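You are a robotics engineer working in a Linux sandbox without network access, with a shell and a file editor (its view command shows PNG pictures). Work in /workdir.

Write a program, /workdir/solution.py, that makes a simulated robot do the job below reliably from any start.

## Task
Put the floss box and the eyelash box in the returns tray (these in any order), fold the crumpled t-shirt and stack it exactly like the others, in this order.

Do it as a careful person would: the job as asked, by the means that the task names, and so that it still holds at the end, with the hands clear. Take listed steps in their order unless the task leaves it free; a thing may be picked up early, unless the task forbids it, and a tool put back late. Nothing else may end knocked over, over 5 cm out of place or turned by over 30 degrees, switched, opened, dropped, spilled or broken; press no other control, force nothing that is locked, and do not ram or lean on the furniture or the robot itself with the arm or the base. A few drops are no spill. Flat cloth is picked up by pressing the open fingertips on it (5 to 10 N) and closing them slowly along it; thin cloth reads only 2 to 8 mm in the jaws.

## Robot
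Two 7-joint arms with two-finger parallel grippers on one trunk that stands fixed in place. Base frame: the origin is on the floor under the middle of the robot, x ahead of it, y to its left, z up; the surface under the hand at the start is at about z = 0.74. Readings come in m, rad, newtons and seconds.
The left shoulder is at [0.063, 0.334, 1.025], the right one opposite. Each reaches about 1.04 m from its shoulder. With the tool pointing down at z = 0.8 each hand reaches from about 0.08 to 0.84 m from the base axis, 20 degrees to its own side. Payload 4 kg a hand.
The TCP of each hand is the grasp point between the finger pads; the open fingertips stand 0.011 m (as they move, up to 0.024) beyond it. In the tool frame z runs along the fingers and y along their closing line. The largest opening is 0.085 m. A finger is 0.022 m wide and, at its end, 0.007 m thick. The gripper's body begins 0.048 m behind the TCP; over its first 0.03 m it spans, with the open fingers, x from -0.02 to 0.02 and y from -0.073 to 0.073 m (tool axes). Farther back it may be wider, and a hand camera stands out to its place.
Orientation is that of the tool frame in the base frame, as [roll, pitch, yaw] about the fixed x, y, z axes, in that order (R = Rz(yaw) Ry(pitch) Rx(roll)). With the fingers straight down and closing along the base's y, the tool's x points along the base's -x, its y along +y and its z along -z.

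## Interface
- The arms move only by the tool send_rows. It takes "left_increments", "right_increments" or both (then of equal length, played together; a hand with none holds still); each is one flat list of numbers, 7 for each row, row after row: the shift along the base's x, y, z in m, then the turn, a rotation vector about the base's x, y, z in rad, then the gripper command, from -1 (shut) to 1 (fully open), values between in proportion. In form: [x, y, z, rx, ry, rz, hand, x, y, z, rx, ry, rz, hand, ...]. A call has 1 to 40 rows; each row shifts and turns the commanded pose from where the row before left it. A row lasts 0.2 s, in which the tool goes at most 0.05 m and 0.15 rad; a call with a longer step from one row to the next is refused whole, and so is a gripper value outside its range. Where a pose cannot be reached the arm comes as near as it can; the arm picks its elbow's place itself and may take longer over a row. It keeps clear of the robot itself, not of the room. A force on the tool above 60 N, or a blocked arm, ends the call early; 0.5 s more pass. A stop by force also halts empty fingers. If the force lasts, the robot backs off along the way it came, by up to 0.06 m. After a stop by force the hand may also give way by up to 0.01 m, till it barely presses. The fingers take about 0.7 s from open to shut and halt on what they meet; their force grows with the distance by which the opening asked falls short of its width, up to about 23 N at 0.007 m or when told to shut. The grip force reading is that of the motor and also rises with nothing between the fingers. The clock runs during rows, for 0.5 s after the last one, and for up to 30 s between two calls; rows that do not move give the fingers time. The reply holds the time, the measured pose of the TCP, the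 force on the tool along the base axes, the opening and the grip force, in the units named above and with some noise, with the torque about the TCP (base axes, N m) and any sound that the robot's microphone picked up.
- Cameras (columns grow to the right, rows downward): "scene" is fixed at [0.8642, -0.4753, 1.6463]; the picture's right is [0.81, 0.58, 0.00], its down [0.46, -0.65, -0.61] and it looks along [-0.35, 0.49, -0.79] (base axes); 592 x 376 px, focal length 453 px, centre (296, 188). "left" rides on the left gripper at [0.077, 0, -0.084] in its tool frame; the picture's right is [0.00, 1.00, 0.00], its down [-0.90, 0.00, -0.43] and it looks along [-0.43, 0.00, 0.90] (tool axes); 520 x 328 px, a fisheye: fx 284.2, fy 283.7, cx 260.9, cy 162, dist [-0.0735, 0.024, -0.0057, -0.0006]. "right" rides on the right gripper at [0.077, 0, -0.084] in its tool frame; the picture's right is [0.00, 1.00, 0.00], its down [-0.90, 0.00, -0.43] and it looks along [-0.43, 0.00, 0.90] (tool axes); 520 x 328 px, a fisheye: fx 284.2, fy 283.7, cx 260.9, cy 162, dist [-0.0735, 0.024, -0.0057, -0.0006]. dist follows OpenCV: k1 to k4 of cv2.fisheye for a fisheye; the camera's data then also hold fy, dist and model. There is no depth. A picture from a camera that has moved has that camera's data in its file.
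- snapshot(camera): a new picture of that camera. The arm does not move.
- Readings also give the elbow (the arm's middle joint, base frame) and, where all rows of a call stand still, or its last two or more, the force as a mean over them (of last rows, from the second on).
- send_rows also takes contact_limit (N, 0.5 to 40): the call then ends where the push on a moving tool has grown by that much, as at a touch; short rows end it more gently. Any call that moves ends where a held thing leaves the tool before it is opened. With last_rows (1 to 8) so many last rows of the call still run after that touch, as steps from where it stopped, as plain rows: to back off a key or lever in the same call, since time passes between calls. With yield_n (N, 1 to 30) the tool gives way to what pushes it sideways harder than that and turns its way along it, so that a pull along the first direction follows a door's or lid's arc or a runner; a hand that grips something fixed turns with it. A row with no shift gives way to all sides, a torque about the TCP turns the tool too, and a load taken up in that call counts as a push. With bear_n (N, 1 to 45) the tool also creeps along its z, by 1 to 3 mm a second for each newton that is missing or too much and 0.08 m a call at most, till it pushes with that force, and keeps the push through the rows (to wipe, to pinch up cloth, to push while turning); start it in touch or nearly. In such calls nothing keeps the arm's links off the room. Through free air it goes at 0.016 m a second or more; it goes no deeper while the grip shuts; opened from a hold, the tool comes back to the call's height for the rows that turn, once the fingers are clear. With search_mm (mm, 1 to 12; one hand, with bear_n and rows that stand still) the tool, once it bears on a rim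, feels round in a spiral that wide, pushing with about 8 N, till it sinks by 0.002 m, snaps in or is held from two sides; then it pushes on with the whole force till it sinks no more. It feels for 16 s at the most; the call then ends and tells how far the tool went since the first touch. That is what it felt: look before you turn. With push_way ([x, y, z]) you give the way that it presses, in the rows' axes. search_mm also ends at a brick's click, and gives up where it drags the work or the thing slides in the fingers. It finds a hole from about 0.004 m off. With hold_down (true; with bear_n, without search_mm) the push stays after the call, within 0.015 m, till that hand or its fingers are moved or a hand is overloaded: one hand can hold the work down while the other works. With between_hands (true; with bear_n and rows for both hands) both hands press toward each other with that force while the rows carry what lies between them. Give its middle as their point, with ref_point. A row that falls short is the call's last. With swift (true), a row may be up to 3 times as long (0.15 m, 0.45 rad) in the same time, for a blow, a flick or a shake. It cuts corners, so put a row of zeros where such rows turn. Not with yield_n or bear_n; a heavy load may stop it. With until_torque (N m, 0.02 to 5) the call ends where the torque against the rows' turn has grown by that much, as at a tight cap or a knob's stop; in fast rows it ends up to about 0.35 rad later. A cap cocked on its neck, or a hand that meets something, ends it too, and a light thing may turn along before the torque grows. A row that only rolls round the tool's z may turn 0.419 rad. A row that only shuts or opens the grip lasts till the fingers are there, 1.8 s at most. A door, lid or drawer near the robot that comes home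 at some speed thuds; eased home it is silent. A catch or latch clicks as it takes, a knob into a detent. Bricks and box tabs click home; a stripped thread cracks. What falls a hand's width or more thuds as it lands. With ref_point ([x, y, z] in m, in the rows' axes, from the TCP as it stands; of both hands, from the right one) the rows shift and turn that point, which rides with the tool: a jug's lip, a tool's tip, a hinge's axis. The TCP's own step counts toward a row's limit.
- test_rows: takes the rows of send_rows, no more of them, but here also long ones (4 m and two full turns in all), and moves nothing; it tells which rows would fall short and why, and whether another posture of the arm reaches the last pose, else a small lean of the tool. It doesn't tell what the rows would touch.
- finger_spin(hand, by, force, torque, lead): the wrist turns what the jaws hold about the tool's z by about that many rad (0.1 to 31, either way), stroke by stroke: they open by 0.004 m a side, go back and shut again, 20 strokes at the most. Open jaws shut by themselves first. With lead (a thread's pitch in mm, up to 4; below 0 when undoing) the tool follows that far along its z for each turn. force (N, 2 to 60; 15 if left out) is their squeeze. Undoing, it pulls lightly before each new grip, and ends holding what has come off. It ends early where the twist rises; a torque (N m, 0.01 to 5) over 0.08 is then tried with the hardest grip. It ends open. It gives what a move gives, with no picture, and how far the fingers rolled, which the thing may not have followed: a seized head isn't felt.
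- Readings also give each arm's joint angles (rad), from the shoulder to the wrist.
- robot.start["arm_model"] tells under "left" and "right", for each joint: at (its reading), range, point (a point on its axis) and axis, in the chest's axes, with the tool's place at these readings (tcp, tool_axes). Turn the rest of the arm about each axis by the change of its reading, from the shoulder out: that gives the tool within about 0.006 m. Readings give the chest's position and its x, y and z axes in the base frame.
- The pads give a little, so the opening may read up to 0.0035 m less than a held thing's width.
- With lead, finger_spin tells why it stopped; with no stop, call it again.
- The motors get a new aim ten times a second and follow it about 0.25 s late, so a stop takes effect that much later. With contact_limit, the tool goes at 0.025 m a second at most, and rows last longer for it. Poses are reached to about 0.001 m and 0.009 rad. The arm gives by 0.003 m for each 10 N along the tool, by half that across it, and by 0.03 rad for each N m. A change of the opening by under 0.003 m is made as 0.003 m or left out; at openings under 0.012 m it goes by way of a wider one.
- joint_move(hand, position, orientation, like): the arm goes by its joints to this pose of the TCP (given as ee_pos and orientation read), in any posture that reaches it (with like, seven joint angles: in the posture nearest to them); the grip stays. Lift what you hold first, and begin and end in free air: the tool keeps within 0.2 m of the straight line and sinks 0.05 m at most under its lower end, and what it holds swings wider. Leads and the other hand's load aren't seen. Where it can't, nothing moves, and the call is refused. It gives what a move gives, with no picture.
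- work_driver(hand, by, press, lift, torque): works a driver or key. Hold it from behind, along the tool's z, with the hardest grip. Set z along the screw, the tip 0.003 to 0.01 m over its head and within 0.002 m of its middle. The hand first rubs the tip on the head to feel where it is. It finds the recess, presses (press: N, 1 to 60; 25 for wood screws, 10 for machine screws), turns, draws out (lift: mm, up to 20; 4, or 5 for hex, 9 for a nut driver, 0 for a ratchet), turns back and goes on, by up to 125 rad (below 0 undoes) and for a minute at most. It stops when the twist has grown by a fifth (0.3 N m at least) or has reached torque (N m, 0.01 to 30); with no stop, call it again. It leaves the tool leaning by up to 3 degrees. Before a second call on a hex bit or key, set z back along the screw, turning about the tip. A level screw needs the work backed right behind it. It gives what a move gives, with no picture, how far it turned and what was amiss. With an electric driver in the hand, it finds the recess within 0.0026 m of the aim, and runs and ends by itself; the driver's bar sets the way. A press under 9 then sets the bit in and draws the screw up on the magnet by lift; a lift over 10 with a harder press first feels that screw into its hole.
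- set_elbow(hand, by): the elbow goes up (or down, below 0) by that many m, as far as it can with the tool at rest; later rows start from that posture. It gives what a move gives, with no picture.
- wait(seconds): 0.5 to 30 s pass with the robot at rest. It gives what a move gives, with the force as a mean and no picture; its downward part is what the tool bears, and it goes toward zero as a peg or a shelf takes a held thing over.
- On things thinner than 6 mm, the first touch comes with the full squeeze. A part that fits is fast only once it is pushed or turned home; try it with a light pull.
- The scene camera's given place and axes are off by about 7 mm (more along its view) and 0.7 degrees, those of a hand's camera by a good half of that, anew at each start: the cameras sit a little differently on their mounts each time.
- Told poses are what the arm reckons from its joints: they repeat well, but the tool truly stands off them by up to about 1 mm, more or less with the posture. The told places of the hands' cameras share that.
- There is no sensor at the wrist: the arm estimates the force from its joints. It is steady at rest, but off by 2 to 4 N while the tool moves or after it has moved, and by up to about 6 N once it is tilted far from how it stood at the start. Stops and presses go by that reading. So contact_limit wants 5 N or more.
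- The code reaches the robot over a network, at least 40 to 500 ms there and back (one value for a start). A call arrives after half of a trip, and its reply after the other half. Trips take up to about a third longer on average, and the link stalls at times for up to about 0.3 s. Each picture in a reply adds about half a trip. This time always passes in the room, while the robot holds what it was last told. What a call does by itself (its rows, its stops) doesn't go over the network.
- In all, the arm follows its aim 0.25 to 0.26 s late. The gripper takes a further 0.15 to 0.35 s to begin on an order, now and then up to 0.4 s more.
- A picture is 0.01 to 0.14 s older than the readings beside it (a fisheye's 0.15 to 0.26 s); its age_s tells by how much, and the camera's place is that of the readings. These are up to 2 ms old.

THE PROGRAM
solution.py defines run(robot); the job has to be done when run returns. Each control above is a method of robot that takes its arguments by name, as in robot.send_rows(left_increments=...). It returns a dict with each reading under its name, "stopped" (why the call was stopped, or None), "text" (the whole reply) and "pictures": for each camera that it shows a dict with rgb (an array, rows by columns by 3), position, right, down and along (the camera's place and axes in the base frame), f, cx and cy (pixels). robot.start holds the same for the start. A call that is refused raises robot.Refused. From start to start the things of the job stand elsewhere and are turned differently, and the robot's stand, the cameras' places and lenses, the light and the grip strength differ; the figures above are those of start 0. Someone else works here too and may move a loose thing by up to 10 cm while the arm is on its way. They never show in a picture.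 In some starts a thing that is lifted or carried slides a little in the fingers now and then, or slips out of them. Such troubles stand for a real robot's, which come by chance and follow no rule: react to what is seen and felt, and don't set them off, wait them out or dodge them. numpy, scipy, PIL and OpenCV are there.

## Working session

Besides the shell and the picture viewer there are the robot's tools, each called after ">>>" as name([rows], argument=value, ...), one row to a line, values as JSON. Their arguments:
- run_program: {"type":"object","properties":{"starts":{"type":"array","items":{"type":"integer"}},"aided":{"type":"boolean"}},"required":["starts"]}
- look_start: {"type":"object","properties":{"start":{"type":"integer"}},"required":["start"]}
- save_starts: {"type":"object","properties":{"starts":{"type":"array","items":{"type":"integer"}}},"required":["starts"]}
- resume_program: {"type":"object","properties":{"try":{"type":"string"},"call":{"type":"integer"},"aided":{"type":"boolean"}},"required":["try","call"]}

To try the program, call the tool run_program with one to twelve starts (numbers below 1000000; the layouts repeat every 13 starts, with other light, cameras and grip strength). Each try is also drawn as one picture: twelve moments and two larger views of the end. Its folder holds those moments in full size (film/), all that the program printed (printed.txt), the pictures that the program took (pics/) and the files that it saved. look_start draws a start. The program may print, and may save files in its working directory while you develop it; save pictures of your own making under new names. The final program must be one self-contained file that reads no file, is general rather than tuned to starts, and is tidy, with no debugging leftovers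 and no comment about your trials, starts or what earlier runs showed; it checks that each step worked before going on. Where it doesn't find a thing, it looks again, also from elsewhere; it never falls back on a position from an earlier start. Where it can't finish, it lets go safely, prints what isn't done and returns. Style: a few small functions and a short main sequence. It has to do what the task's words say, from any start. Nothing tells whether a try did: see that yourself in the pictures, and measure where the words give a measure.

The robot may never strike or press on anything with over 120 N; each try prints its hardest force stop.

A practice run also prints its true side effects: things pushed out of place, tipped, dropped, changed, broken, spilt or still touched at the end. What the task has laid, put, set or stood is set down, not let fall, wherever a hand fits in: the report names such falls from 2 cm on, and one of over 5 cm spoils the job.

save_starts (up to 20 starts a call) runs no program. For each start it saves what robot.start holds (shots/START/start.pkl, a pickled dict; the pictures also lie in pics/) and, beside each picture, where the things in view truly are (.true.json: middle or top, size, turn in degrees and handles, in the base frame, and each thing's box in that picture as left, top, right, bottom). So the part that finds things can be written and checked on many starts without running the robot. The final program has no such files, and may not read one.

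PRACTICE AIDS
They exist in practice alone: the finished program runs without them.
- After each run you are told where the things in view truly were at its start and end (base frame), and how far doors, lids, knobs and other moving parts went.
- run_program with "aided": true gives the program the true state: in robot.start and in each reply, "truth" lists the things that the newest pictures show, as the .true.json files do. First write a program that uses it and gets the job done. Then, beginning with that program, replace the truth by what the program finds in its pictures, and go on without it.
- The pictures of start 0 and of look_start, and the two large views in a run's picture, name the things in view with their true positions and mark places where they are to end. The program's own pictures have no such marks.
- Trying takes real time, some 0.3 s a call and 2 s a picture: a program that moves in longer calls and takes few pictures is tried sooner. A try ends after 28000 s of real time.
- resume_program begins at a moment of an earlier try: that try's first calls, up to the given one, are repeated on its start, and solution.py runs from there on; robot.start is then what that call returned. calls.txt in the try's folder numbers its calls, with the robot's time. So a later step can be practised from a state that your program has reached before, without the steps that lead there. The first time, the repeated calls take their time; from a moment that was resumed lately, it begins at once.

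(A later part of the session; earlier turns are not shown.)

View /workdir/tmp/z.png

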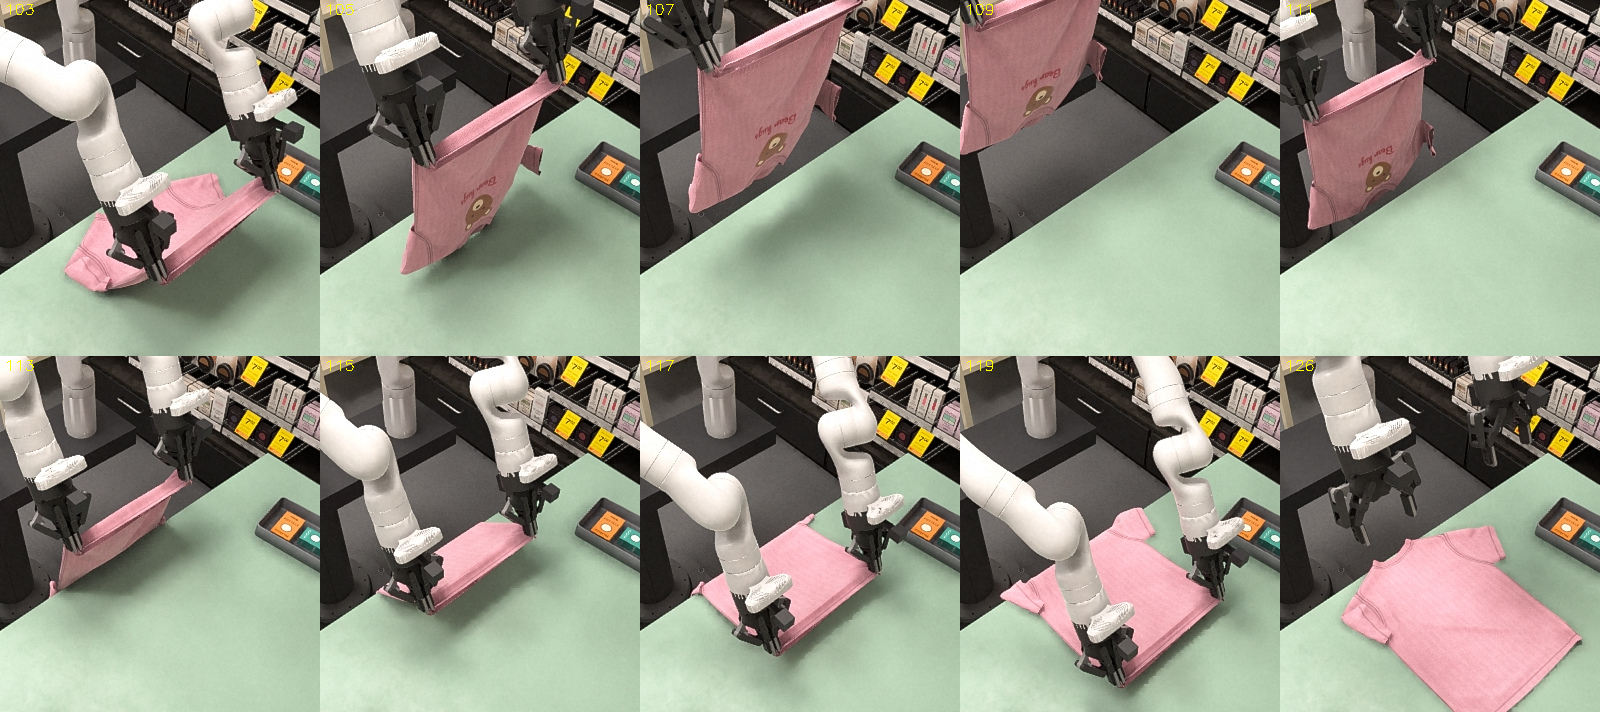

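```bash
cd /workdir; ls; ls dev runs | head -150; cat dev/prog.py
```

```text
dev
pics
runs
shots
solution.py
start0
tmp
dev:
__pycache__
crop.py
harness.py
kin.py
lib.py
mock.py
multi.py
prog.py
see.py
sheet.py
t_box.py
t_col.py
t_err.py
t_fing.py
t_lay.py
t_see.py
t_sh.py
top.py
tops.py
tv.py

runs:
002_start1
003_start0
004_start0
005_start0
006_start0
006_start3
007_start0
008_start0
009_start0
010_start0
011_start26
011_start39
011_start52
011_start65
011_start78
011_start91
012_start104
012_start117
012_start130
012_start143
012_start156
012_start169
012_start182
012_start195
012_start208
012_start221
012_start234
012_start247
013_start1
013_start10
013_start11
013_start12
013_start16
013_start2
013_start4
013_start5
013_start6
013_start7
013_start8
013_start9
015_start0
015_start3
015_start9
016_start9
017_start9
018_start9
"""Put two boxes in the returns tray, then fold the crumpled t-shirt and stack it on the pile.

The shirt is spread face down, its sides are folded in and its hem is folded up to the
shoulders; it is then turned over onto the pile. Lengths are in m and angles in degrees.
"""
from collections import namedtuple
from itertools import combinations

import cv2
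import numpy as np
from scipy.spatial.transform import Rotation

SIDE = {"left": 1, "right": -1}
OTHER = {"left": "right", "right": "left"}
TABLE = 0.74
OPEN = 0.085
UP = np.array([0.0, 0.0, 1.0])

RES = 0.002
ORIGIN = np.array([0.40, -0.70])
GRID = ORIGIN + RES * np.stack(np.mgrid[:360, :700], -1)

# Half the outline of the spread shirt: along it from the hem, and across from its middle.
HALF_SHIRT = np.array([(0, 0.16), (-0.26, 0.16), (-0.235, 0.205), (-0.335, 0.255), (-0.40, 0.135), (-0.445, 0.055)])
HALF_WIDTH, LENGTH = HALF_SHIRT[0, 1], -HALF_SHIRT[-1, 0]

P = dict(sweep=(0.05, 0.7445), sleeve_depth=0.30, slack=0.015, slack2=0.033, roll=25, land=0.085, stop=None)

Pose = namedtuple("Pose", "position turn opening")
Block = namedtuple("Block", "name colour size")


class Trouble(Exception):
    """A step did not work."""


def note(*words):
    pass


# ---------------------------------------------------------------- geometry

def heading(yaw):
    return np.array([np.cos(np.radians(yaw)), np.sin(np.radians(yaw))])


def bearing(vector):
    return np.degrees(np.arctan2(vector[1], vector[0]))


def wrap(angle, period=360.0):
    return (angle + period / 2) % period - period / 2


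def distance(a, b):
    return np.linalg.norm(np.subtract(a, b), axis=-1)


def share(value, low, high):
    return np.clip((value - low) / (high - low), 0, 1)


class Frame:
    """A place on the table with a heading; s runs along the heading and t to its left."""

    def __init__(self, origin, yaw, size=None):
        self.origin, self.yaw, self.size = np.array(origin[:2], float), yaw, size
        self.axes = np.array([heading(yaw), heading(yaw + 90)])

    def at(self, s, t, *z):
        return np.append(self.origin + np.array([s, t]) @ self.axes, z)

    def local(self, points):
        return (np.asarray(points)[..., :2] - self.origin) @ self.axes.T

    def gap(self, points):
        """How far points lie outside the frame's rectangle."""
        return (abs(self.local(points)) - np.array(self.size[:2]) / 2).max(-1)


def rectangle(points):
    """The smallest rectangle round the points, heading along its long side, away from the robot."""
    centre, size, angle = cv2.minAreaRect((points * 1000).astype(np.float32))
    yaw = angle if size[0] >= size[1] else angle + 90
    return Frame(np.array(centre) / 1000, wrap(yaw, 180), np.sort(size)[::-1] / 1000 + RES)


def area(outline):
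    return cv2.contourArea(outline.astype(np.float32))


def turned(turn, axis, angle):
    return Rotation.from_rotvec(np.radians(angle) * np.asarray(axis)) * turn


def between(first, second, part):
    return Rotation.from_rotvec(part * (second * first.inv()).as_rotvec()) * first


def tool(yaw, lean=0.0, toward=None):
    """Fingers down with the camera toward yaw, then leant so that they point toward a heading."""
    upright = Rotation.from_euler("xz", [180, yaw], degrees=True)
    return turned(upright, [*heading((yaw if toward is None else toward) - 90), 0], lean)


def tips_at(point, turn, opening=0.0):
    """The pose that has the fingertips round a point, with their lowest corner at its height."""
    axes = turn.as_matrix()
    beyond = np.sqrt(0.057 ** 2 - (opening / 2 - 0.0055) ** 2) - 0.0325
    rise = 0.011 * abs(axes[2, 0]) + (opening / 2 + 0.007) * abs(axes[2, 1])
    return Pose(np.asarray(point) - beyond * axes[:, 2] + rise * UP, turn, opening)


def shifted(pose, by):
    return pose._replace(position=pose.position + by)


def in_reach(hand, pose):
    wrist = pose.position - 0.31 * pose.turn.as_matrix()[:, 2]
    return distance(wrist, [0.063, SIDE[hand] * 0.334, 1.025]) < 0.712


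# ---------------------------------------------------------------- arms

class Arms:
    """Moves the hands through poses; a step is a dict from hand to Pose."""

    def __init__(self, robot):
        self.robot, self.state = robot, dict(robot.start)
        self.opening = {hand: OPEN for hand in SIDE}

    def pose(self, hand):
        turn = Rotation.from_euler("xyz", self.state[hand + "_orientation"])
        return Pose(np.array(self.state[hand + "_ee_pos"]), turn, self.opening[hand])

    def width(self, hand):
        return self.state[hand + "_grip_width"]

    def rows(self, steps, speed):
        now = {hand: self.pose(hand) for step in steps for hand in step}
        rows = {hand: [] for hand in now}
        for step in steps:
            goal = {**now, **step}
            shifts = {hand: goal[hand].position - now[hand].position for hand in now}
            turns = {hand: (goal[hand].turn * now[hand].turn.inv()).as_rotvec() for hand in now}
            count = 1 + int(max(max(np.linalg.norm(shifts[hand]) / (0.2 * speed), np.linalg.norm(turns[hand]) / 0.145) for hand in now))
            for hand in now:
                for opening in np.linspace(now[hand].opening, goal[hand].opening, count + 1)[1:]:
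                    rows[hand].append([*shifts[hand] / count, *turns[hand] / count, np.clip(2 * opening / OPEN - 1, -1, 1)])
            now = goal
        return {hand + "_increments": np.array(rows[hand]) for hand in now}, now

    def send(self, rows, **options):
        reply = self.robot.send_rows(**{key: np.ravel(part).tolist() for key, part in rows.items()}, **options)
        self.state.update(reply)
        return reply["stopped"]

    def go(self, *steps, speed=0.24, **options):
        """Goes through the steps; returns whether a contact limit ended the move."""
        rows, goal = self.rows(steps, speed)
        self.opening.update({hand: pose.opening for hand, pose in goal.items()})
        for first in range(0, max(map(len, rows.values())), 40):
            stopped = self.send({key: part[first:first + 40] for key, part in rows.items()}, **options)
            if stopped and "contact_limit" in options:
                return True
            if stopped:
                raise Trouble(f"a move was stopped: {stopped}")
        if any(distance(self.pose(hand).position, pose.position) > 0.015 for hand, pose in goal.items()):
            note("short", {hand: (pose.position.round(3), self.pose(hand).position.round(3), self.state[hand + "_ft_force"], self.state[hand + "_joint angles"]) for hand, pose in goal.items()})
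            raise Trouble("a hand did not reach its place")
        return False

    def can_go(self, *steps):
        rows = self.rows(steps, 0.24)[0]
        reply = self.robot.test_rows(**{key: part[:40].ravel().tolist() for key, part in rows.items()})
        note("test", {k: v for k, v in reply.items() if not k.startswith(("left_", "right_"))})
        return True

    def grip(self, hands, opening):
        self.opening.update({hand: opening for hand in hands})
        self.send({hand + "_increments": [0] * 6 + [2 * opening / OPEN - 1] for hand in hands})

    def shift(self, hands, by, **options):
        return self.go({hand: shifted(self.pose(hand), by) for hand in hands}, **options)

    def unfold(self):
        """Brings both arms into the posture that reaches over the table."""
        for hand in SIDE:
            pose = resting(hand)
            self.state.update(self.robot.joint_move(
                hand=hand, position=pose.position.tolist(), orientation=pose.turn.as_euler("xyz").tolist(),
                like=[0, 0.6, 0, 1.3, 0, 1.2, 0]))


def looking(spot, height=1.1):
    """The pose that has a hand's camera look straight down on a spot."""
    return Pose(np.array([spot[0] - 0.034, spot[1], height]), tool(0, 25), OPEN)


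def resting(hand):
    return looking([0.654, SIDE[hand] * 0.33])


# ---------------------------------------------------------------- seeing

class View:
    """A picture that can be laid flat on any level plane."""

    def __init__(self, picture, mount=np.zeros(3)):
        self.picture = picture
        self.axes = np.array([picture[key] for key in ("right", "down", "along")], float)
        self.position = np.array(picture["position"]) + mount @ self.axes
        self.colours = cv2.GaussianBlur(picture["rgb"].astype(np.float32), (0, 0), 0.6)
        if picture.get("model") == "fisheye":
            v, u = np.indices(self.colours.shape[:2])
            u, v = abs(u - picture["cx"]), v - picture["cy"]
            fingers = (u > 82) & (v > np.maximum(36, 0.9 * u - 105))
            self.colours[fingers | (np.hypot(u, v) > 270)] = np.nan
        seen = self.flat(TABLE)[GRID[..., 0] > 0.52]
        seen = seen[np.isfinite(seen[:, 0])]
        green = seen @ [-1, 2, -1]
        table = np.median(seen[green >= np.percentile(green, 70)], 0)
        self.dazzled = table.min() > 245
        self.colours = np.dstack([self.colours / table, share(self.colours[..., 1], 250, 240)]).astype(np.float32)

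    def flat(self, z):
        """Over GRID at height z: red, green and blue as shares of the table's, and 1 where not burnt out."""
        rays = (np.dstack([GRID, np.full(GRID.shape[:2], z)]) - self.position) @ self.axes.T
        off = np.hypot(rays[..., 0], rays[..., 1]) + 1e-9
        angle = np.minimum(np.arctan2(off, rays[..., 2]), 1.4)
        lens = self.picture
        fisheye = lens.get("model") == "fisheye"
        radius = angle * np.polyval([*lens["dist"][::-1], 1], angle ** 2) if fisheye else np.tan(angle)
        pixels = rays[..., :2] * (lens["f"] * radius / off)[..., None] + [lens["cx"], lens["cy"]]
        return cv2.remap(self.colours, pixels.astype(np.float32), None, cv2.INTER_LINEAR, borderValue=(np.nan,) * 4)


def mount_error(pictures):
    """How far a hand's camera sits off its told place, from where it sees the open fingertips."""
    light = np.max([cv2.GaussianBlur(p["rgb"].max(2).astype(np.float32), (0, 0), 0.8) for p in pictures], 0)
    marks = []
    for window in (light[185:262, 135:205], light[185:262, 315:385][:, ::-1]):
        dark = window < np.percentile(window, [3, 70]) @ [0.7, 0.3]
        marks += [np.argmax(dark.sum(1) > 2), 70 - np.argmax(dark.sum(0)[::-1] > 2)]
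    left_top, left_in, right_top, right_in = marks
    error = np.array([right_in - left_in + 1, 50 - left_top - right_top, 64 - left_in - right_in]) * [0.00027, 0.0003, 0.0005]
    return error if abs(error).max() < 0.011 and abs(left_top - right_top) < 6 else np.zeros(3)


class Eyes:
    """Takes views with the hands' cameras."""

    def __init__(self, arms):
        self.arms = arms
        taken = {hand: [arms.robot.start["pictures"][hand]] for hand in SIDE}
        for x, y in ((0.654, 0.33), (0.77, 0.33), (0.72, 0.14)):
            self.aim({hand: (x, side * y) for hand, side in SIDE.items()})
            for hand in SIDE:
                taken[hand].append(self.picture(hand))
        self.mount = {hand: mount_error(taken[hand]) for hand in SIDE}
        views = {hand: [View(picture, self.mount[hand]) for picture in taken[hand]] for hand in SIDE}
        self.good = [hand for hand in SIDE if not all(view.dazzled for view in views[hand][1:])] or list(SIDE)
        self.first = [view for hand in self.good for view in views[hand]]

    def aim(self, spots, height=1.1):
        step = {hand: looking(spot, height) for hand, spot in spots.items()}
        self.arms.go(step, step)

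    def picture(self, hand):
        return self.arms.robot.snapshot(camera=hand)["pictures"][hand]

    def view(self, hand):
        return View(self.picture(hand), self.mount[hand])

    def from_above(self, spot, height=1.1):
        """One view from over a spot, or from as near to it as a working camera gets."""
        hand = max(self.good, key=lambda hand: SIDE[hand] * spot[1])
        x, y = spot
        if SIDE[hand] * y < 0:
            x, y = min(x, 0.68), np.clip(y, -0.18, 0.18)
        away = SIDE[OTHER[hand]] * max(0.33, 0.3 - SIDE[hand] * y)
        self.aim({hand: (np.clip(x, 0.56, 0.8), y), OTHER[hand]: (0.654, away)}, height)
        return self.view(hand)

    def from_both_sides(self, x, y):
        if len(self.good) < 2:
            return [self.from_above((x, y + side * 0.12)) for side in SIDE.values()]
        self.aim({hand: (x, y + side * 0.14) for hand, side in SIDE.items()})
        return [self.view(hand) for hand in SIDE]


def pinkness(c):
    return c[..., 3] * ((c[..., 0] + c[..., 2]) / 2 - c[..., 1]) / np.sqrt(c[..., :3].mean(-1) + 0.05)


def cloth(c):
    """About 1 on the shirts and 0 on the table."""
    pink = pinkness(c)
    return pink / np.percentile(np.append(pink[pink > 0.17], 0.3), 60)


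def teal(c):
    return share((c[..., 1] - c[..., 0]) / (c[..., 1] + 0.1), 0.05, 0.2)


def orange(c):
    return share((np.minimum(c[..., 0] - 0.1, c[..., 1]) - c[..., 2]) / (c[..., 1] + 0.1), 0.05, 0.22)


def grey(c):
    return share(pinkness(c), 0.03, 0.08) * share(pinkness(c), 0.22, 0.17) * share(c[..., 1], 1.05, 0.95)


def glare(c):
    """A glossy lid that the light has turned white."""
    tint = np.hypot(c[..., 0] - c[..., 1], c[..., 2] - c[..., 1]) / (c[..., 1] + 0.1)
    return share(tint, 0.05, 0.11) * share(c[..., 1], 0.95, 1.05) * share(pinkness(c), 0.25, 0.2)


FLOSS = Block("floss box", teal, (0.08, 0.045, 0.024))
EYELASH = Block("eyelash box", orange, (0.085, 0.05, 0.02))
TRAY = Block("returns tray", grey, (0.19, 0.13, 0.04))


def fit_block(view, block, near=None):
    """How well the block's outline fits at its best place in a view (up to 1), and that place."""
    def evidence(z):
        c = view.flat(z)
        return block.colour(c) if near is None or block is TRAY else np.maximum(block.colour(c), glare(c))

    seen = np.nan_to_num(np.minimum(evidence(TABLE + 0.004), evidence(TABLE + block.size[2])), nan=0.5)
    if near is not None:
        seen[distance(GRID, near) > 0.12 + block.size[0] / 2] = 0
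    half = int(0.7 * block.size[0] / RES) + 5
    cells = RES * np.stack(np.mgrid[-half:half + 1, -half:half + 1], -1)

    def fit_at(yaw):
        gap = Frame((0, 0), yaw, block.size).gap(cells)
        inside = share(gap, RES / 2, -RES / 2) * (gap > -0.016)
< truncated lines 417-530 >
...)
        if hand not in eyes.good:
            break
        fit, now = fit_block(eyes.view(hand), box, place.origin)
        if fit < 0.4:
            return None
        still = distance(now.origin, place.origin) < 0.015 and abs(wrap(now.yaw - place.yaw, 180)) < 10
        place = now
        if still:
            break
    else:
        return None
    grasp = box_grasp(place, box, lean)._replace(opening=box.size[1] + 0.026)
    arms.go({hand: shifted(grasp, 0.03 * UP)})
    if not arms.go({hand: grasp}, contact_limit=10):
        arms.grip([hand], 0)
        if abs(arms.width(hand) - box.size[1]) < 0.006:
            return hand
    arms.grip([hand], OPEN)
    arms.shift([hand], 0.1 * UP)


def set_box(arms, hand, box, place, floor):
    """Carries the held box low over the table and sets it down on a floor."""
    lean = np.degrees(np.arccos(-arms.pose(hand).turn.as_matrix()[2, 2].clip(-1, 1)))
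    down = tips_at([*place.origin, floor + 0.003], tool(place.yaw, lean), box.size[1])._replace(opening=0)
    arms.go({hand: shifted(arms.pose(hand), 0.053 * UP)}, {hand: shifted(down, (TABLE + 0.053 - floor) * UP)})
    arms.go({hand: down}, contact_limit=10)
    if arms.pose(hand).position[2] > down.position[2] + 0.015:
        raise Trouble(f"something is in the way under the {box.name}")
    arms.grip([hand], box.size[1] + 0.01)
    arms.shift([hand], 0.15 * UP)


def hand_over_place(table):
    """A free place near the edge that both hands reach."""
    shirt = max(outlines((merged(table.eyes.first, cloth, TABLE) > 0.55) & (table.pile.gap(GRID) > 0.05)), key=area)
    spots = [np.array([table.edge + x, y]) for x in (0.065, 0.09) for y in np.arange(-0.3, -0.1, 0.01)]
    room = lambda spot: min(distance(shirt, spot).min(), table.room(spot), 0.075) + 0.05 * spot[1]
    return Frame(max((spot for spot in spots if cv2.pointPolygonTest(shirt.astype(np.float32), tuple(spot), False) < 0), key=room), -55)


def return_box(arms, table, box, along, yaw):
    """Puts a box in the tray, so far along it and so turned."""
    place = first_sight(table.eyes, box)
    for _ in range(8):
        if table.tray.gap(place.origin) < -0.02:
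            return
        try:
            hand = pick_box(arms, table.eyes, box, place)
            if hand == "left":
                place = Frame(table.tray.at(along, 0), table.tray.yaw + yaw)
                set_box(arms, hand, box, place, TABLE + 0.004)
            elif hand:
                place = hand_over_place(table)
                set_box(arms, hand, box, place, TABLE)
        except Trouble as trouble:
            note("trouble", trouble)
            let_go(arms)
        place = find_block(table.eyes, box, place.origin)
    raise Trouble(f"the {box.name} did not get into the tray")


def let_go(arms):
    """Lowers whatever the hands hold onto what lies below, opens them and lifts them clear."""
    for hand in SIDE:
        pose = arms.pose(hand)
        if pose.opening == 0 and arms.width(hand) > 0.0008:
            arms.shift([hand], min(0, TABLE + 0.03 - pose.position[2]) * UP, contact_limit=8)
        arms.grip([hand], min(OPEN, arms.width(hand) + 0.025))
        arms.shift([hand], max(0, 0.95 - arms.pose(hand).position[2]) * UP)


# ---------------------------------------------------------------- the shirt

def pinch(arms, grasps, opening, z=TABLE - 0.0005):
    """Presses the open fingertips on the cloth and shuts them; grasps go from hand to (spot, turn)."""
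    down = {hand: tips_at([*spot, z], turn, opening) for hand, (spot, turn) in grasps.items()}
    arms.go({hand: shifted(pose, 0.06 * UP) for hand, pose in down.items()})
    arms.go(down, down, speed=0.1)
    arms.grip(grasps, 0)
    check_hold(arms, grasps)


def check_hold(arms, hands):
    note("hold", {hand: (arms.width(hand), arms.state[hand + "_ft_force"], arms.state[hand + "_finger_force"]) for hand in hands})
    if min(arms.width(hand) for hand in hands) < 0.0008:
        raise Trouble("the cloth is not in the fingers")


def release(arms, hands, opening, away=(0, 0)):
    arms.grip(hands, opening)
    arms.shift(hands, [*away, 0.07])


def abreast(table, x, z, half_span, lean):
    return {hand: tips_at([x, table.middle + side * half_span, z], tool(0, lean)) for hand, side in SIDE.items()}


def hang_by_tips(arms, table, outline):
    """Lifts a crumpled shirt by its two nearest tips and lays it out toward the robot."""
    hull = cv2.convexHull(outline.astype(np.float32))[:, 0].astype(float)
    tips = max(combinations(hull, 3), key=lambda three: distance(three, np.roll(three, 1, 0)).sum())
    tips = sorted(sorted(tips, key=lambda tip: tip[0])[:2], key=lambda tip: -tip[1])
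    ahead = bearing(tips[0] - tips[1]) - 98
    grasps = {}
    for hand, tip in zip(SIDE, tips):
        inward = bearing(outline[distance(outline, tip) < 0.05].mean(0) - tip)
        grasps[hand] = (tip + 0.012 * heading(inward), tool(ahead + np.clip(wrap(inward - ahead), -55, 55)))
    note("tips", tips, ahead, {hand: (g[0].round(3), g[1].as_euler("xyz", True).round()) for hand, g in grasps.items()})
    pinch(arms, grasps, 0.06, TABLE)
    half_span = min(distance(*tips) / 2, 0.17)
    arms.go(abreast(table, 0.66, 0.93, half_span, 0), abreast(table, 0.73, 1.14, half_span, 35), speed=0.2)
    arms.go(abreast(table, 0.73, 1.14, 0.22, 35), contact_limit=8)
    check_hold(arms, SIDE)
    half_span = distance(*(arms.pose(hand).position for hand in SIDE)) / 2
    way = ((0.31, 1.04, 35), (0.29, 1.0, 35), (0.04, 0.765, 10), (0.03, 0.748, 10))
    arms.go(*(abreast(table, table.edge + x, z, half_span, lean) for x, z, lean in way), speed=0.2)
    release(arms, SIDE, 0.035)


def far_end(outline):
    """The frame at the middle of the shirt's far end with its width as size, and its two corners."""
    corners = [outline[np.argmax(outline @ heading(side * 40))] for side in SIDE.values()]
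    rough = Frame(np.mean(corners, 0), bearing(corners[0] - corners[1]) - 90)
    body = rectangle(outline[rough.local(outline)[:, 0] > -0.15])
    end = Frame(body.origin, rough.yaw + wrap(body.yaw - rough.yaw, 90))
    s, t = end.local(outline).T
    sides = [np.median(t[(abs(s) < 0.06) & (side * t > 0)]) for side in SIDE.values()]
    return Frame(end.at(np.median(s[(s > 0) & (abs(t) < 0.06)]), np.mean(sides)), end.yaw, sides[0] - sides[1]), corners


def hang_by_hem(arms, table, corners):
    """Lifts the shirt by its hem, lets it down past the table's edge and draws it flat onto the table."""
    spots = [corner - (0.012, side * 0.01) for corner, side in zip(corners, SIDE.values())]
    pinch(arms, {hand: (spot, tool(0, 25)) for hand, spot in zip(SIDE, spots)}, 0.035)
    half_span, edge = HALF_WIDTH - 0.013, table.edge
    arms.go(*(abreast(table, x, z, half_span, 25) for x, z in ((edge + 0.17, 1.0), (edge + 0.03, 1.17), (edge - 0.05, 1.17))))
    check_hold(arms, SIDE)
    way = ((edge - 0.05, 0.98, 25), (edge + 0.17, 0.80, 25), (table.hem - 0.023, 0.77, 35), (table.hem - 0.013, 0.745, 35))
    arms.go(*(abreast(table, x, z, half_span, lean) for x, z, lean in way), speed=0.2)
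    release(arms, SIDE, 0.03)


def reach_out(outline, shirt, side, depth):
    """How far the cloth reaches to one side at that depth from the hem."""
    s, t = shirt.local(outline).T
    return np.max(side * t[abs(s + depth) < 0.004], initial=0)


def spread_shirt(arms, table):
    """Gets the shirt's body to lie flat with its hem away from the robot; returns its outline."""
    for _ in range(8):
        outline = table.shirt()
        shirt, corners = far_end(outline)
        length = -shirt.local(outline)[:, 0].min()
        hem_out = all(distance(corner, shirt.at(0, side * HALF_WIDTH)) < 0.025 for corner, side in zip(corners, SIDE.values()))
        note("spread", shirt.origin.round(3), round(shirt.yaw, 1), round(shirt.size, 3), round(length, 3), round(area(outline), 4), hem_out)
        if hem_out and length > LENGTH - 0.035:
            return outline
        if hem_out:
            hang_by_hem(arms, table, corners)
        else:
            hang_by_tips(arms, table, outline)
    raise Trouble("the shirt does not lie flat")


def sweep_sleeve(arms, table, shirt, hand):
    """Brushes a tucked sleeve outward while the other hand holds the shirt down."""
    side, (opening, z) = SIDE[hand], P["sweep"]
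    pin = tips_at(shirt.at(-0.33, -side * 0.06, TABLE - 0.0005), tool(shirt.yaw + side * 80, 20), 0.06)
    turn = tool(shirt.yaw + side * 61)
    way = [shirt.at(*point) for point in np.linspace((-0.335, side * 0.13), (-0.28, side * 0.255), 12)]
    way = [spot for spot in way if table.room(spot) > 0.02 + opening / 2]
    first, last = (tips_at([*spot, z], turn, opening) for spot in (way[0], way[-1]))
    arms.go({hand: shifted(first, 0.06 * UP), OTHER[hand]: shifted(pin, 0.06 * UP)})
    arms.go({hand: first, OTHER[hand]: pin}, speed=0.1)
    note("pin", arms.state[OTHER[hand] + "_ft_force"], arms.state[hand + "_ft_force"])
    arms.go({hand: last}, {hand: shifted(last, 0.05 * UP)}, speed=0.08)
    arms.shift(SIDE, 0.06 * UP)


def open_sleeves(arms, table, outline):
    for _ in range(2 if P["sweep"] else 0):
        shirt = far_end(outline)[0]
        reach = {hand: [round(reach_out(outline, shirt, side, d), 3) for d in (0.25, 0.29, 0.33, 0.37)] for hand, side in SIDE.items()}
        note("sleeves", shirt.origin.round(3), round(shirt.yaw, 1), reach)
        tucked = [hand for hand in SIDE if reach[hand][1] < 0.22 or reach[hand][2] < 0.235]
        if not tucked:
            break
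        for hand in tucked:
            sweep_sleeve(arms, table, shirt, hand)
        outline = table.shirt()
    return outline


def fold_side(arms, outline, shirt, hand, line):
    """Folds the side of that hand in along a line; the other hand reaches across for the sleeve."""
    side, yaw = SIDE[hand], shirt.yaw
    holds = {hand: (0.022, tool(yaw - side * 10, 38), tool(yaw - side * 12, 42)),
             OTHER[hand]: (P["sleeve_depth"], tool(yaw + side * 10, 42), turned(tool(yaw, 25), [*heading(yaw), 0], side * P["roll"]))}
    grasps, over, down = {}, {}, {}
    for holder, (depth, first, last) in holds.items():
        start = reach_out(outline, shirt, side, depth) - 0.008
        end = 2 * line - start + P["slack"]
        grasps[holder] = (shirt.at(-depth, side * start), first)
        over[holder] = tips_at(shirt.at(-depth, side * (start + end) / 2, TABLE + 0.005 + 0.6 * (start - end) / 2), between(first, last, 0.5))
        down[holder] = tips_at(shirt.at(-depth, side * end, TABLE + 0.012), last)
        note("fold", holder, round(start, 3), round(end, 3))
    arms.go({hand: Pose(shirt.at(-0.12, side * 0.2, 0.92), holds[hand][1], 0.03), OTHER[hand]: Pose(shirt.at(-0.36, 0, 0.92), holds[OTHER[hand]][1], 0.03)})
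    pinch(arms, grasps, 0.03)
    arms.can_go(over, down)
    arms.go(over, down, speed=0.15)
    check_hold(arms, SIDE)
    release(arms, SIDE, 0.02, shirt.axes[1] * -side * 0.025)
    arms.go({hand: Pose(shirt.at(-0.17, side * 0.2, 0.95), arms.pose(hand).turn, 0.02)})


def fold_sides(arms, table, outline):
    width = table.pile.size[1]
    fold_side(arms, outline, far_end(outline)[0], "left", width / 2)
    outline = table.shirt()
    end = far_end(outline)[0]
    shirt = Frame(end.at(0, HALF_WIDTH - end.size / 2), end.yaw)
    edges = [reach_out(outline, shirt, 1, depth) for depth in (0.03, 0.1, 0.17, 0.24, 0.31, 0.38)]
    note("first side", shirt.origin.round(3), round(shirt.yaw, 1), np.round(edges, 3))
    fold_side(arms, outline, shirt, "right", np.clip(width - np.median(edges), 0.085, 0.1))
    outline = table.shirt(TABLE + 0.01)
    strip = rectangle(outline)
    note("strip", strip.origin.round(3), round(strip.yaw, 1), strip.size.round(3), [np.round([reach_out(outline, strip, side, d) for d in np.linspace(-0.19, 0.16, 6)], 3) for side in (1, -1)])
    return outline


def fold_hem_up(arms, table, outline):
    strip = rectangle(outline)
    end = far_end(outline)[0]
    depth = 2 * (strip.size[0] - table.pile.size[0]) - 0.014 - P["slack2"]
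    half_span = end.size / 2 - 0.025
    turns = {hand: (tool(end.yaw - side * 35, 43), tool(end.yaw - side * 25, 55)) for hand, side in SIDE.items()}
    pinch(arms, {hand: (end.at(-0.014, side * half_span), turns[hand][0]) for hand, side in SIDE.items()}, 0.045, TABLE - 0.001)
    steps = []
    for part in np.linspace(0, 1, 9)[1:]:
        s = -0.014 - (depth - 0.014) * (1 - np.cos(np.pi * part)) / 2
        z = TABLE + 0.032 * part + 0.12 * np.sin(np.pi * part)
        steps.append({hand: tips_at(end.at(s, side * half_span, z), between(*turns[hand], part)) for hand, side in SIDE.items()})
    arms.go(*steps, speed=0.2)
    check_hold(arms, SIDE)
    release(arms, SIDE, 0.03, end.axes[0] * -0.03)
    outline = table.shirt(TABLE + 0.018)
    packet = rectangle(outline)
    note("packet", packet.origin.round(3), round(packet.yaw, 1), packet.size.round(3), round(area(outline) / np.prod(packet.size), 3))
    return packet


def stack(arms, table, packet):
    """Takes the folded shirt by its fold and lays it on the pile face up, collar first."""
    pile = table.pile = find_pile(table.eyes, table.pile.origin)
    hand = "left" if pile.origin[1] > 0 else "right"
    top, turn = TABLE + pile.size[2], tool(packet.yaw + 90, 22)
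    fold = packet.size[0] / 2
    arms.go({hand: Pose(packet.at(0, 0, 0.98), turn, 0.06), OTHER[hand]: looking((0.654, packet.origin[1] - SIDE[hand] * 0.35))})
    pinch(arms, {hand: (packet.at(fold - 0.008, 0), turn)}, 0.06, TABLE - 0.001)
    arms.go({hand: tips_at(packet.at(fold - 0.06, 0, 0.88), turn)}, {hand: tips_at(packet.at(fold - 0.08, 0, top + 0.25), turn)}, speed=0.15)
    check_hold(arms, [hand])

    def over_pile(s, z, lean):
        return {hand: tips_at(pile.at(s, 0, top + z), turned(turned(tool(90, 22), [0, -1, 0], lean), UP, pile.yaw))}

    arms.go(over_pile(0.13, 0.27, 60), speed=0.2)
    arms.go(over_pile(0.14, 0.2, 65), over_pile(0.03, 0.11, 70), over_pile(-P["land"], 0.012, 75), speed=0.12)
    check_hold(arms, [hand])
    held = arms.pose(hand)
    arms.go({hand: shifted(held, 0.008 * UP)._replace(opening=0.02)})
    arms.grip([hand], 0.024)
    arms.shift([hand], [*(pile.axes[0] * -0.07), 0.0], speed=0.1)
    arms.shift([hand], [*(pile.axes[0] * -0.02), 0.1])
    view = table.eyes.from_above(pile.origin)
    outline = outlines(cloth(view.flat(top + 0.02)) > 0.55)[0]
    note("outline", [view], outline, top + 0.02)
    note("stacked", pile.local(outline).min(0).round(3), pile.local(outline).max(0).round(3))


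def run(robot):
    arms = Arms(robot)
    try:
        arms.unfold()
        table = Table(Eyes(arms))
        return_box(arms, table, EYELASH, -0.04, -90)
        return_box(arms, table, FLOSS, 0.039, 0)
        outline = open_sleeves(arms, table, spread_shirt(arms, table))
        stack(arms, table, fold_hem_up(arms, table, fold_sides(arms, table, outline)))
    except (Trouble, robot.Refused) as trouble:
        print("Not done:", trouble)
        let_go(arms)
```

```bash
cd /workdir; cat dev/harness.py; cat solution.py; cat dev/tv.py; cat dev/sheet.py; cat dev/crop.py
```

```text
"""dev wrapper: logs notes, replies and truth to log.txt, saves top views"""
import os,re,time,json,traceback,numpy as np,cv2
def start_no(): return int(re.search(r'start(\d+)',os.getcwd()).group(1))
class Spy:
    def __init__(s,robot,prog):
        s.r=robot; s.prog=prog; s.start=robot.start; s.Refused=robot.Refused; s.clock=0; s.n=0; s.f=open('log.txt','w'); s.truth={}; s.k=0; s.t0=time.time()
        prog.note=s.note
    def w(s,*a): print(f'[{s.n} {s.clock:.0f}s]',*a,file=s.f,flush=True)
    def note(s,*a):
        if a[0]=='outline':
            p=s.prog; z=a[3] if len(a)>3 else 0.748
            im=np.ascontiguousarray(np.clip(np.dstack([p.merged(a[1],lambda c:c[...,k],z) for k in (2,1,0)])*160,0,255).astype(np.uint8))
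            cv2.imwrite(f'top{s.k:02d}.png',im[::-1,::-1]); np.save(f'top{s.k:02d}.npy',a[2])
            t=s.truth.get('pink t-shirt')
            s.w(f'top{s.k:02d}',*([ 'own',np.round(t['own_corners'],3).tolist(),'neck',t['neck'],'open',t['lies_open'],'TOP',t['top_z']] if t else [])); s.k+=1
        else: s.w(*[re.sub(r'np\.float\d+\(([^)]*)\)',r'\1',str(x)) for x in a])
    def __getattr__(s,name):
        def call(**kw):
            s.n+=1
            try: r=getattr(s.r,name)(**kw)
            except s.r.Refused as e: s.w('REFUSED',name,e); raise
            s.clock=r.get('clock',s.clock)
            for t in r.get('truth',[]): s.truth[t['name']]=t
            odd=[l for l in r['text'].split('\n') if not re.match(r'((left|right)_(ee_pos|orientation|ft_force|ft_torque|grip_width|finger_force|joint angles|elbow)|clock|chest|left joints|right joints|stops so far)',l)]
            if name not in('snapshot','test_rows') and (r['stopped'] or odd): s.w('!',name,r['stopped'],odd)
            return r
        return call
def go(robot,prog,entry=None):
    spy=Spy(robot,prog); spy.w('P',getattr(prog,'P',None))
    try: (entry or prog.run)(spy)
    except Exception: spy.w(traceback.format_exc()); print('CRASH',traceback.format_exc()[-300:])
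    spy.w('end real',round(time.time()-spy.t0),spy.truth.get('pink t-shirt'))
def restore(robot,prog,run,**over):
    """Arms and Table as they were in an earlier try"""
    import glob,pickle
    from lib import loadpic
    arms=prog.Arms(robot); arms.state.update(robot.wait(seconds=0.5))
    for h in prog.SIDE: w=arms.width(h); arms.opening[h]=0 if w<0.012 else min(w,0.085)
    eyes=object.__new__(prog.Eyes); eyes.arms=arms; eyes.good=list(prog.SIDE)
    pics={h:[loadpic(f) for f in sorted(glob.glob(f'/workdir/runs/{run}/pics/*_{h}.png'))[:4]] for h in prog.SIDE}
    eyes.mount={h:prog.mount_error(pics[h]) for h in pics}; eyes.first=[prog.View(p,eyes.mount[h]) for h in pics for p in pics[h]]
    t=object.__new__(prog.Table); t.eyes=eyes; log=open(f'/workdir/runs/{run}/log.txt').read()
    num=lambda l:[float(x) for x in re.findall(r'-?\d+\.?\d*(?:e-?\d+)?',l)]
    t.edge,t.hem,t.middle=num(re.search(r'\] table (.*)',log).group(1))[:3]
    p=num(re.search(r'\] pile (.*)',log).group(1)); t.pile=prog.Frame(p[:2],p[2],(p[3],p[4],p[5]-0.737))
    p=num(re.findall(r'fit returns tray (.*)',log)[-1]); t.tray=prog.Frame(p[1:3],p[3],prog.TRAY.size)
    return arms,t
import sys; sys.path.insert(0,'/workdir/dev')
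import prog, harness
from prog import *
def entry(robot):
    arms,table=harness.restore(robot,prog,'015_start9')
    def show():
        robot.snapshot(camera='scene')
        t=robot.truth['pink t-shirt']; robot.w(t['own_corners'][2:],t['neck'])
    shirt=Frame((0.916,0.105),1.5); e=table.edge
    pinch(arms,{h:(shirt.at(-0.012,s*0.147),tool(0,38)) for h,s in SIDE.items()},0.035)
    for x,z,l in ((e+0.3,0.95,35),(e+0.17,1.12,30),(e+0.1,1.25,40),(e-0.05,1.25,25),(e-0.05,1.05,25),(e+0.07,0.95,25),(e+0.16,0.85,25),(e+0.24,0.8,25),(e+0.31,0.78,30)):
        arms.go(abreast(table,x,z,0.147,l),speed=0.2); show()
    arms.go(abreast(table,table.hem-0.013,0.745,0.147,38)); release(arms,SIDE,0.03); table.shirt(); show()
def run(robot):
    harness.go(robot,prog,entry)
import sys,glob,cv2,numpy as np
# usage: tv.py RUN sel(comma list of indices, negative ok, or all) scale groupsPerLine [starts]
runs=sorted(glob.glob(f'/workdir/runs/{sys.argv[1]}_*'),key=lambda r:int(r.split('start')[-1])); sc=float(sys.argv[3]); per=int(sys.argv[4])
if len(sys.argv)>5: runs=[r for r in runs if r.split('start')[-1] in sys.argv[5].split(',')]
F=[sorted(glob.glob(r+'/top*.png')) for r in runs]
sel=list(range(max(map(len,F)))) if sys.argv[2]=='all' else [int(x) for x in sys.argv[2].split(',')]
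ims=[]
for r,fs in zip(runs,F):
    for k in sel:
        if not -len(fs)<=k<len(fs): ims.append(np.zeros((int(300*sc),int(300*sc),3),np.uint8)); continue
        f=fs[k]; o=np.load(f[:-3]+'npy'); im=cv2.imread(f); c=int(699-((o[:,1].min()+o[:,1].max())/2+0.7)/0.002); c=min(max(c,150),550)
        im=cv2.resize(im[40:340,c-150:c+150],(int(300*sc),int(300*sc)),interpolation=cv2.INTER_AREA if sc<1 else cv2.INTER_CUBIC)
        cv2.putText(im,r.split('start')[-1]+' '+f[-6:-4],(2,12),0,0.45,(255,0,0),1); ims.append(im)
cols=len(sel)*per
while len(ims)%cols: ims.append(ims[0]*0)
cv2.imwrite('/workdir/tmp/z.png',np.vstack([np.hstack(ims[i:i+cols]) for i in range(0,len(ims),cols)]))
import sys,glob,cv2,numpy as np
sys.path.insert(0,'/workdir/dev')
from lib import *
# usage: sheet.py run [from] [to] [cols] [scale]
run=sorted(glob.glob(f'/workdir/runs/{sys.argv[1]}*'))[-1]
a=int(sys.argv[2]) if len(sys.argv)>2 else 1; b=int(sys.argv[3]) if len(sys.argv)>3 else 9999
cols=int(sys.argv[4]) if len(sys.argv)>4 else 3; sc=float(sys.argv[5]) if len(sys.argv)>5 else 1
fs=[f for f in sorted(glob.glob(run+'/pics/*.png')) if a<=int(f.split('/')[-1].split('_')[0])<=b]
if len(sys.argv)>6: fs=[f for f in fs if any(k in f.split('/')[-1] for k in sys.argv[6].split(','))]
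ims=[]
for f in fs:
    im=cv2.resize(cv2.imread(f),(int(592*sc),int(376*sc)),interpolation=cv2.INTER_AREA if sc<1 else cv2.INTER_CUBIC); cv2.putText(im,f.split('/')[-1][:-4],(4,14),0,0.5,(0,255,255),1); ims.append(im)
while len(ims)%cols: ims.append(ims[0]*0)
cv2.imwrite('/workdir/tmp/z.png',np.vstack([np.hstack(ims[i:i+cols]) for i in range(0,len(ims),cols)])); print(run,len(fs))
import sys,glob,cv2,numpy as np
# usage: crop.py RUN cam x0 y0 x1 y1 scale cols
run=sorted(glob.glob(f'/workdir/runs/{sys.argv[1]}*'))[-1]; x0,y0,x1,y1=map(int,sys.argv[3:7]); sc=float(sys.argv[7]); cols=int(sys.argv[8])
ims=[]
for f in sorted(glob.glob(run+f'/pics/*_{sys.argv[2]}.png')):
    im=cv2.resize(cv2.imread(f)[y0:y1,x0:x1],None,fx=sc,fy=sc,interpolation=cv2.INTER_CUBIC); cv2.putText(im,f.split('/')[-1][:3],(4,14),0,0.5,(0,255,255),1); ims.append(im)
while len(ims)%cols: ims.append(ims[0]*0)
cv2.imwrite('/workdir/tmp/z.png',np.vstack([np.hstack(ims[i:i+cols]) for i in range(0,len(ims),cols)]))
```

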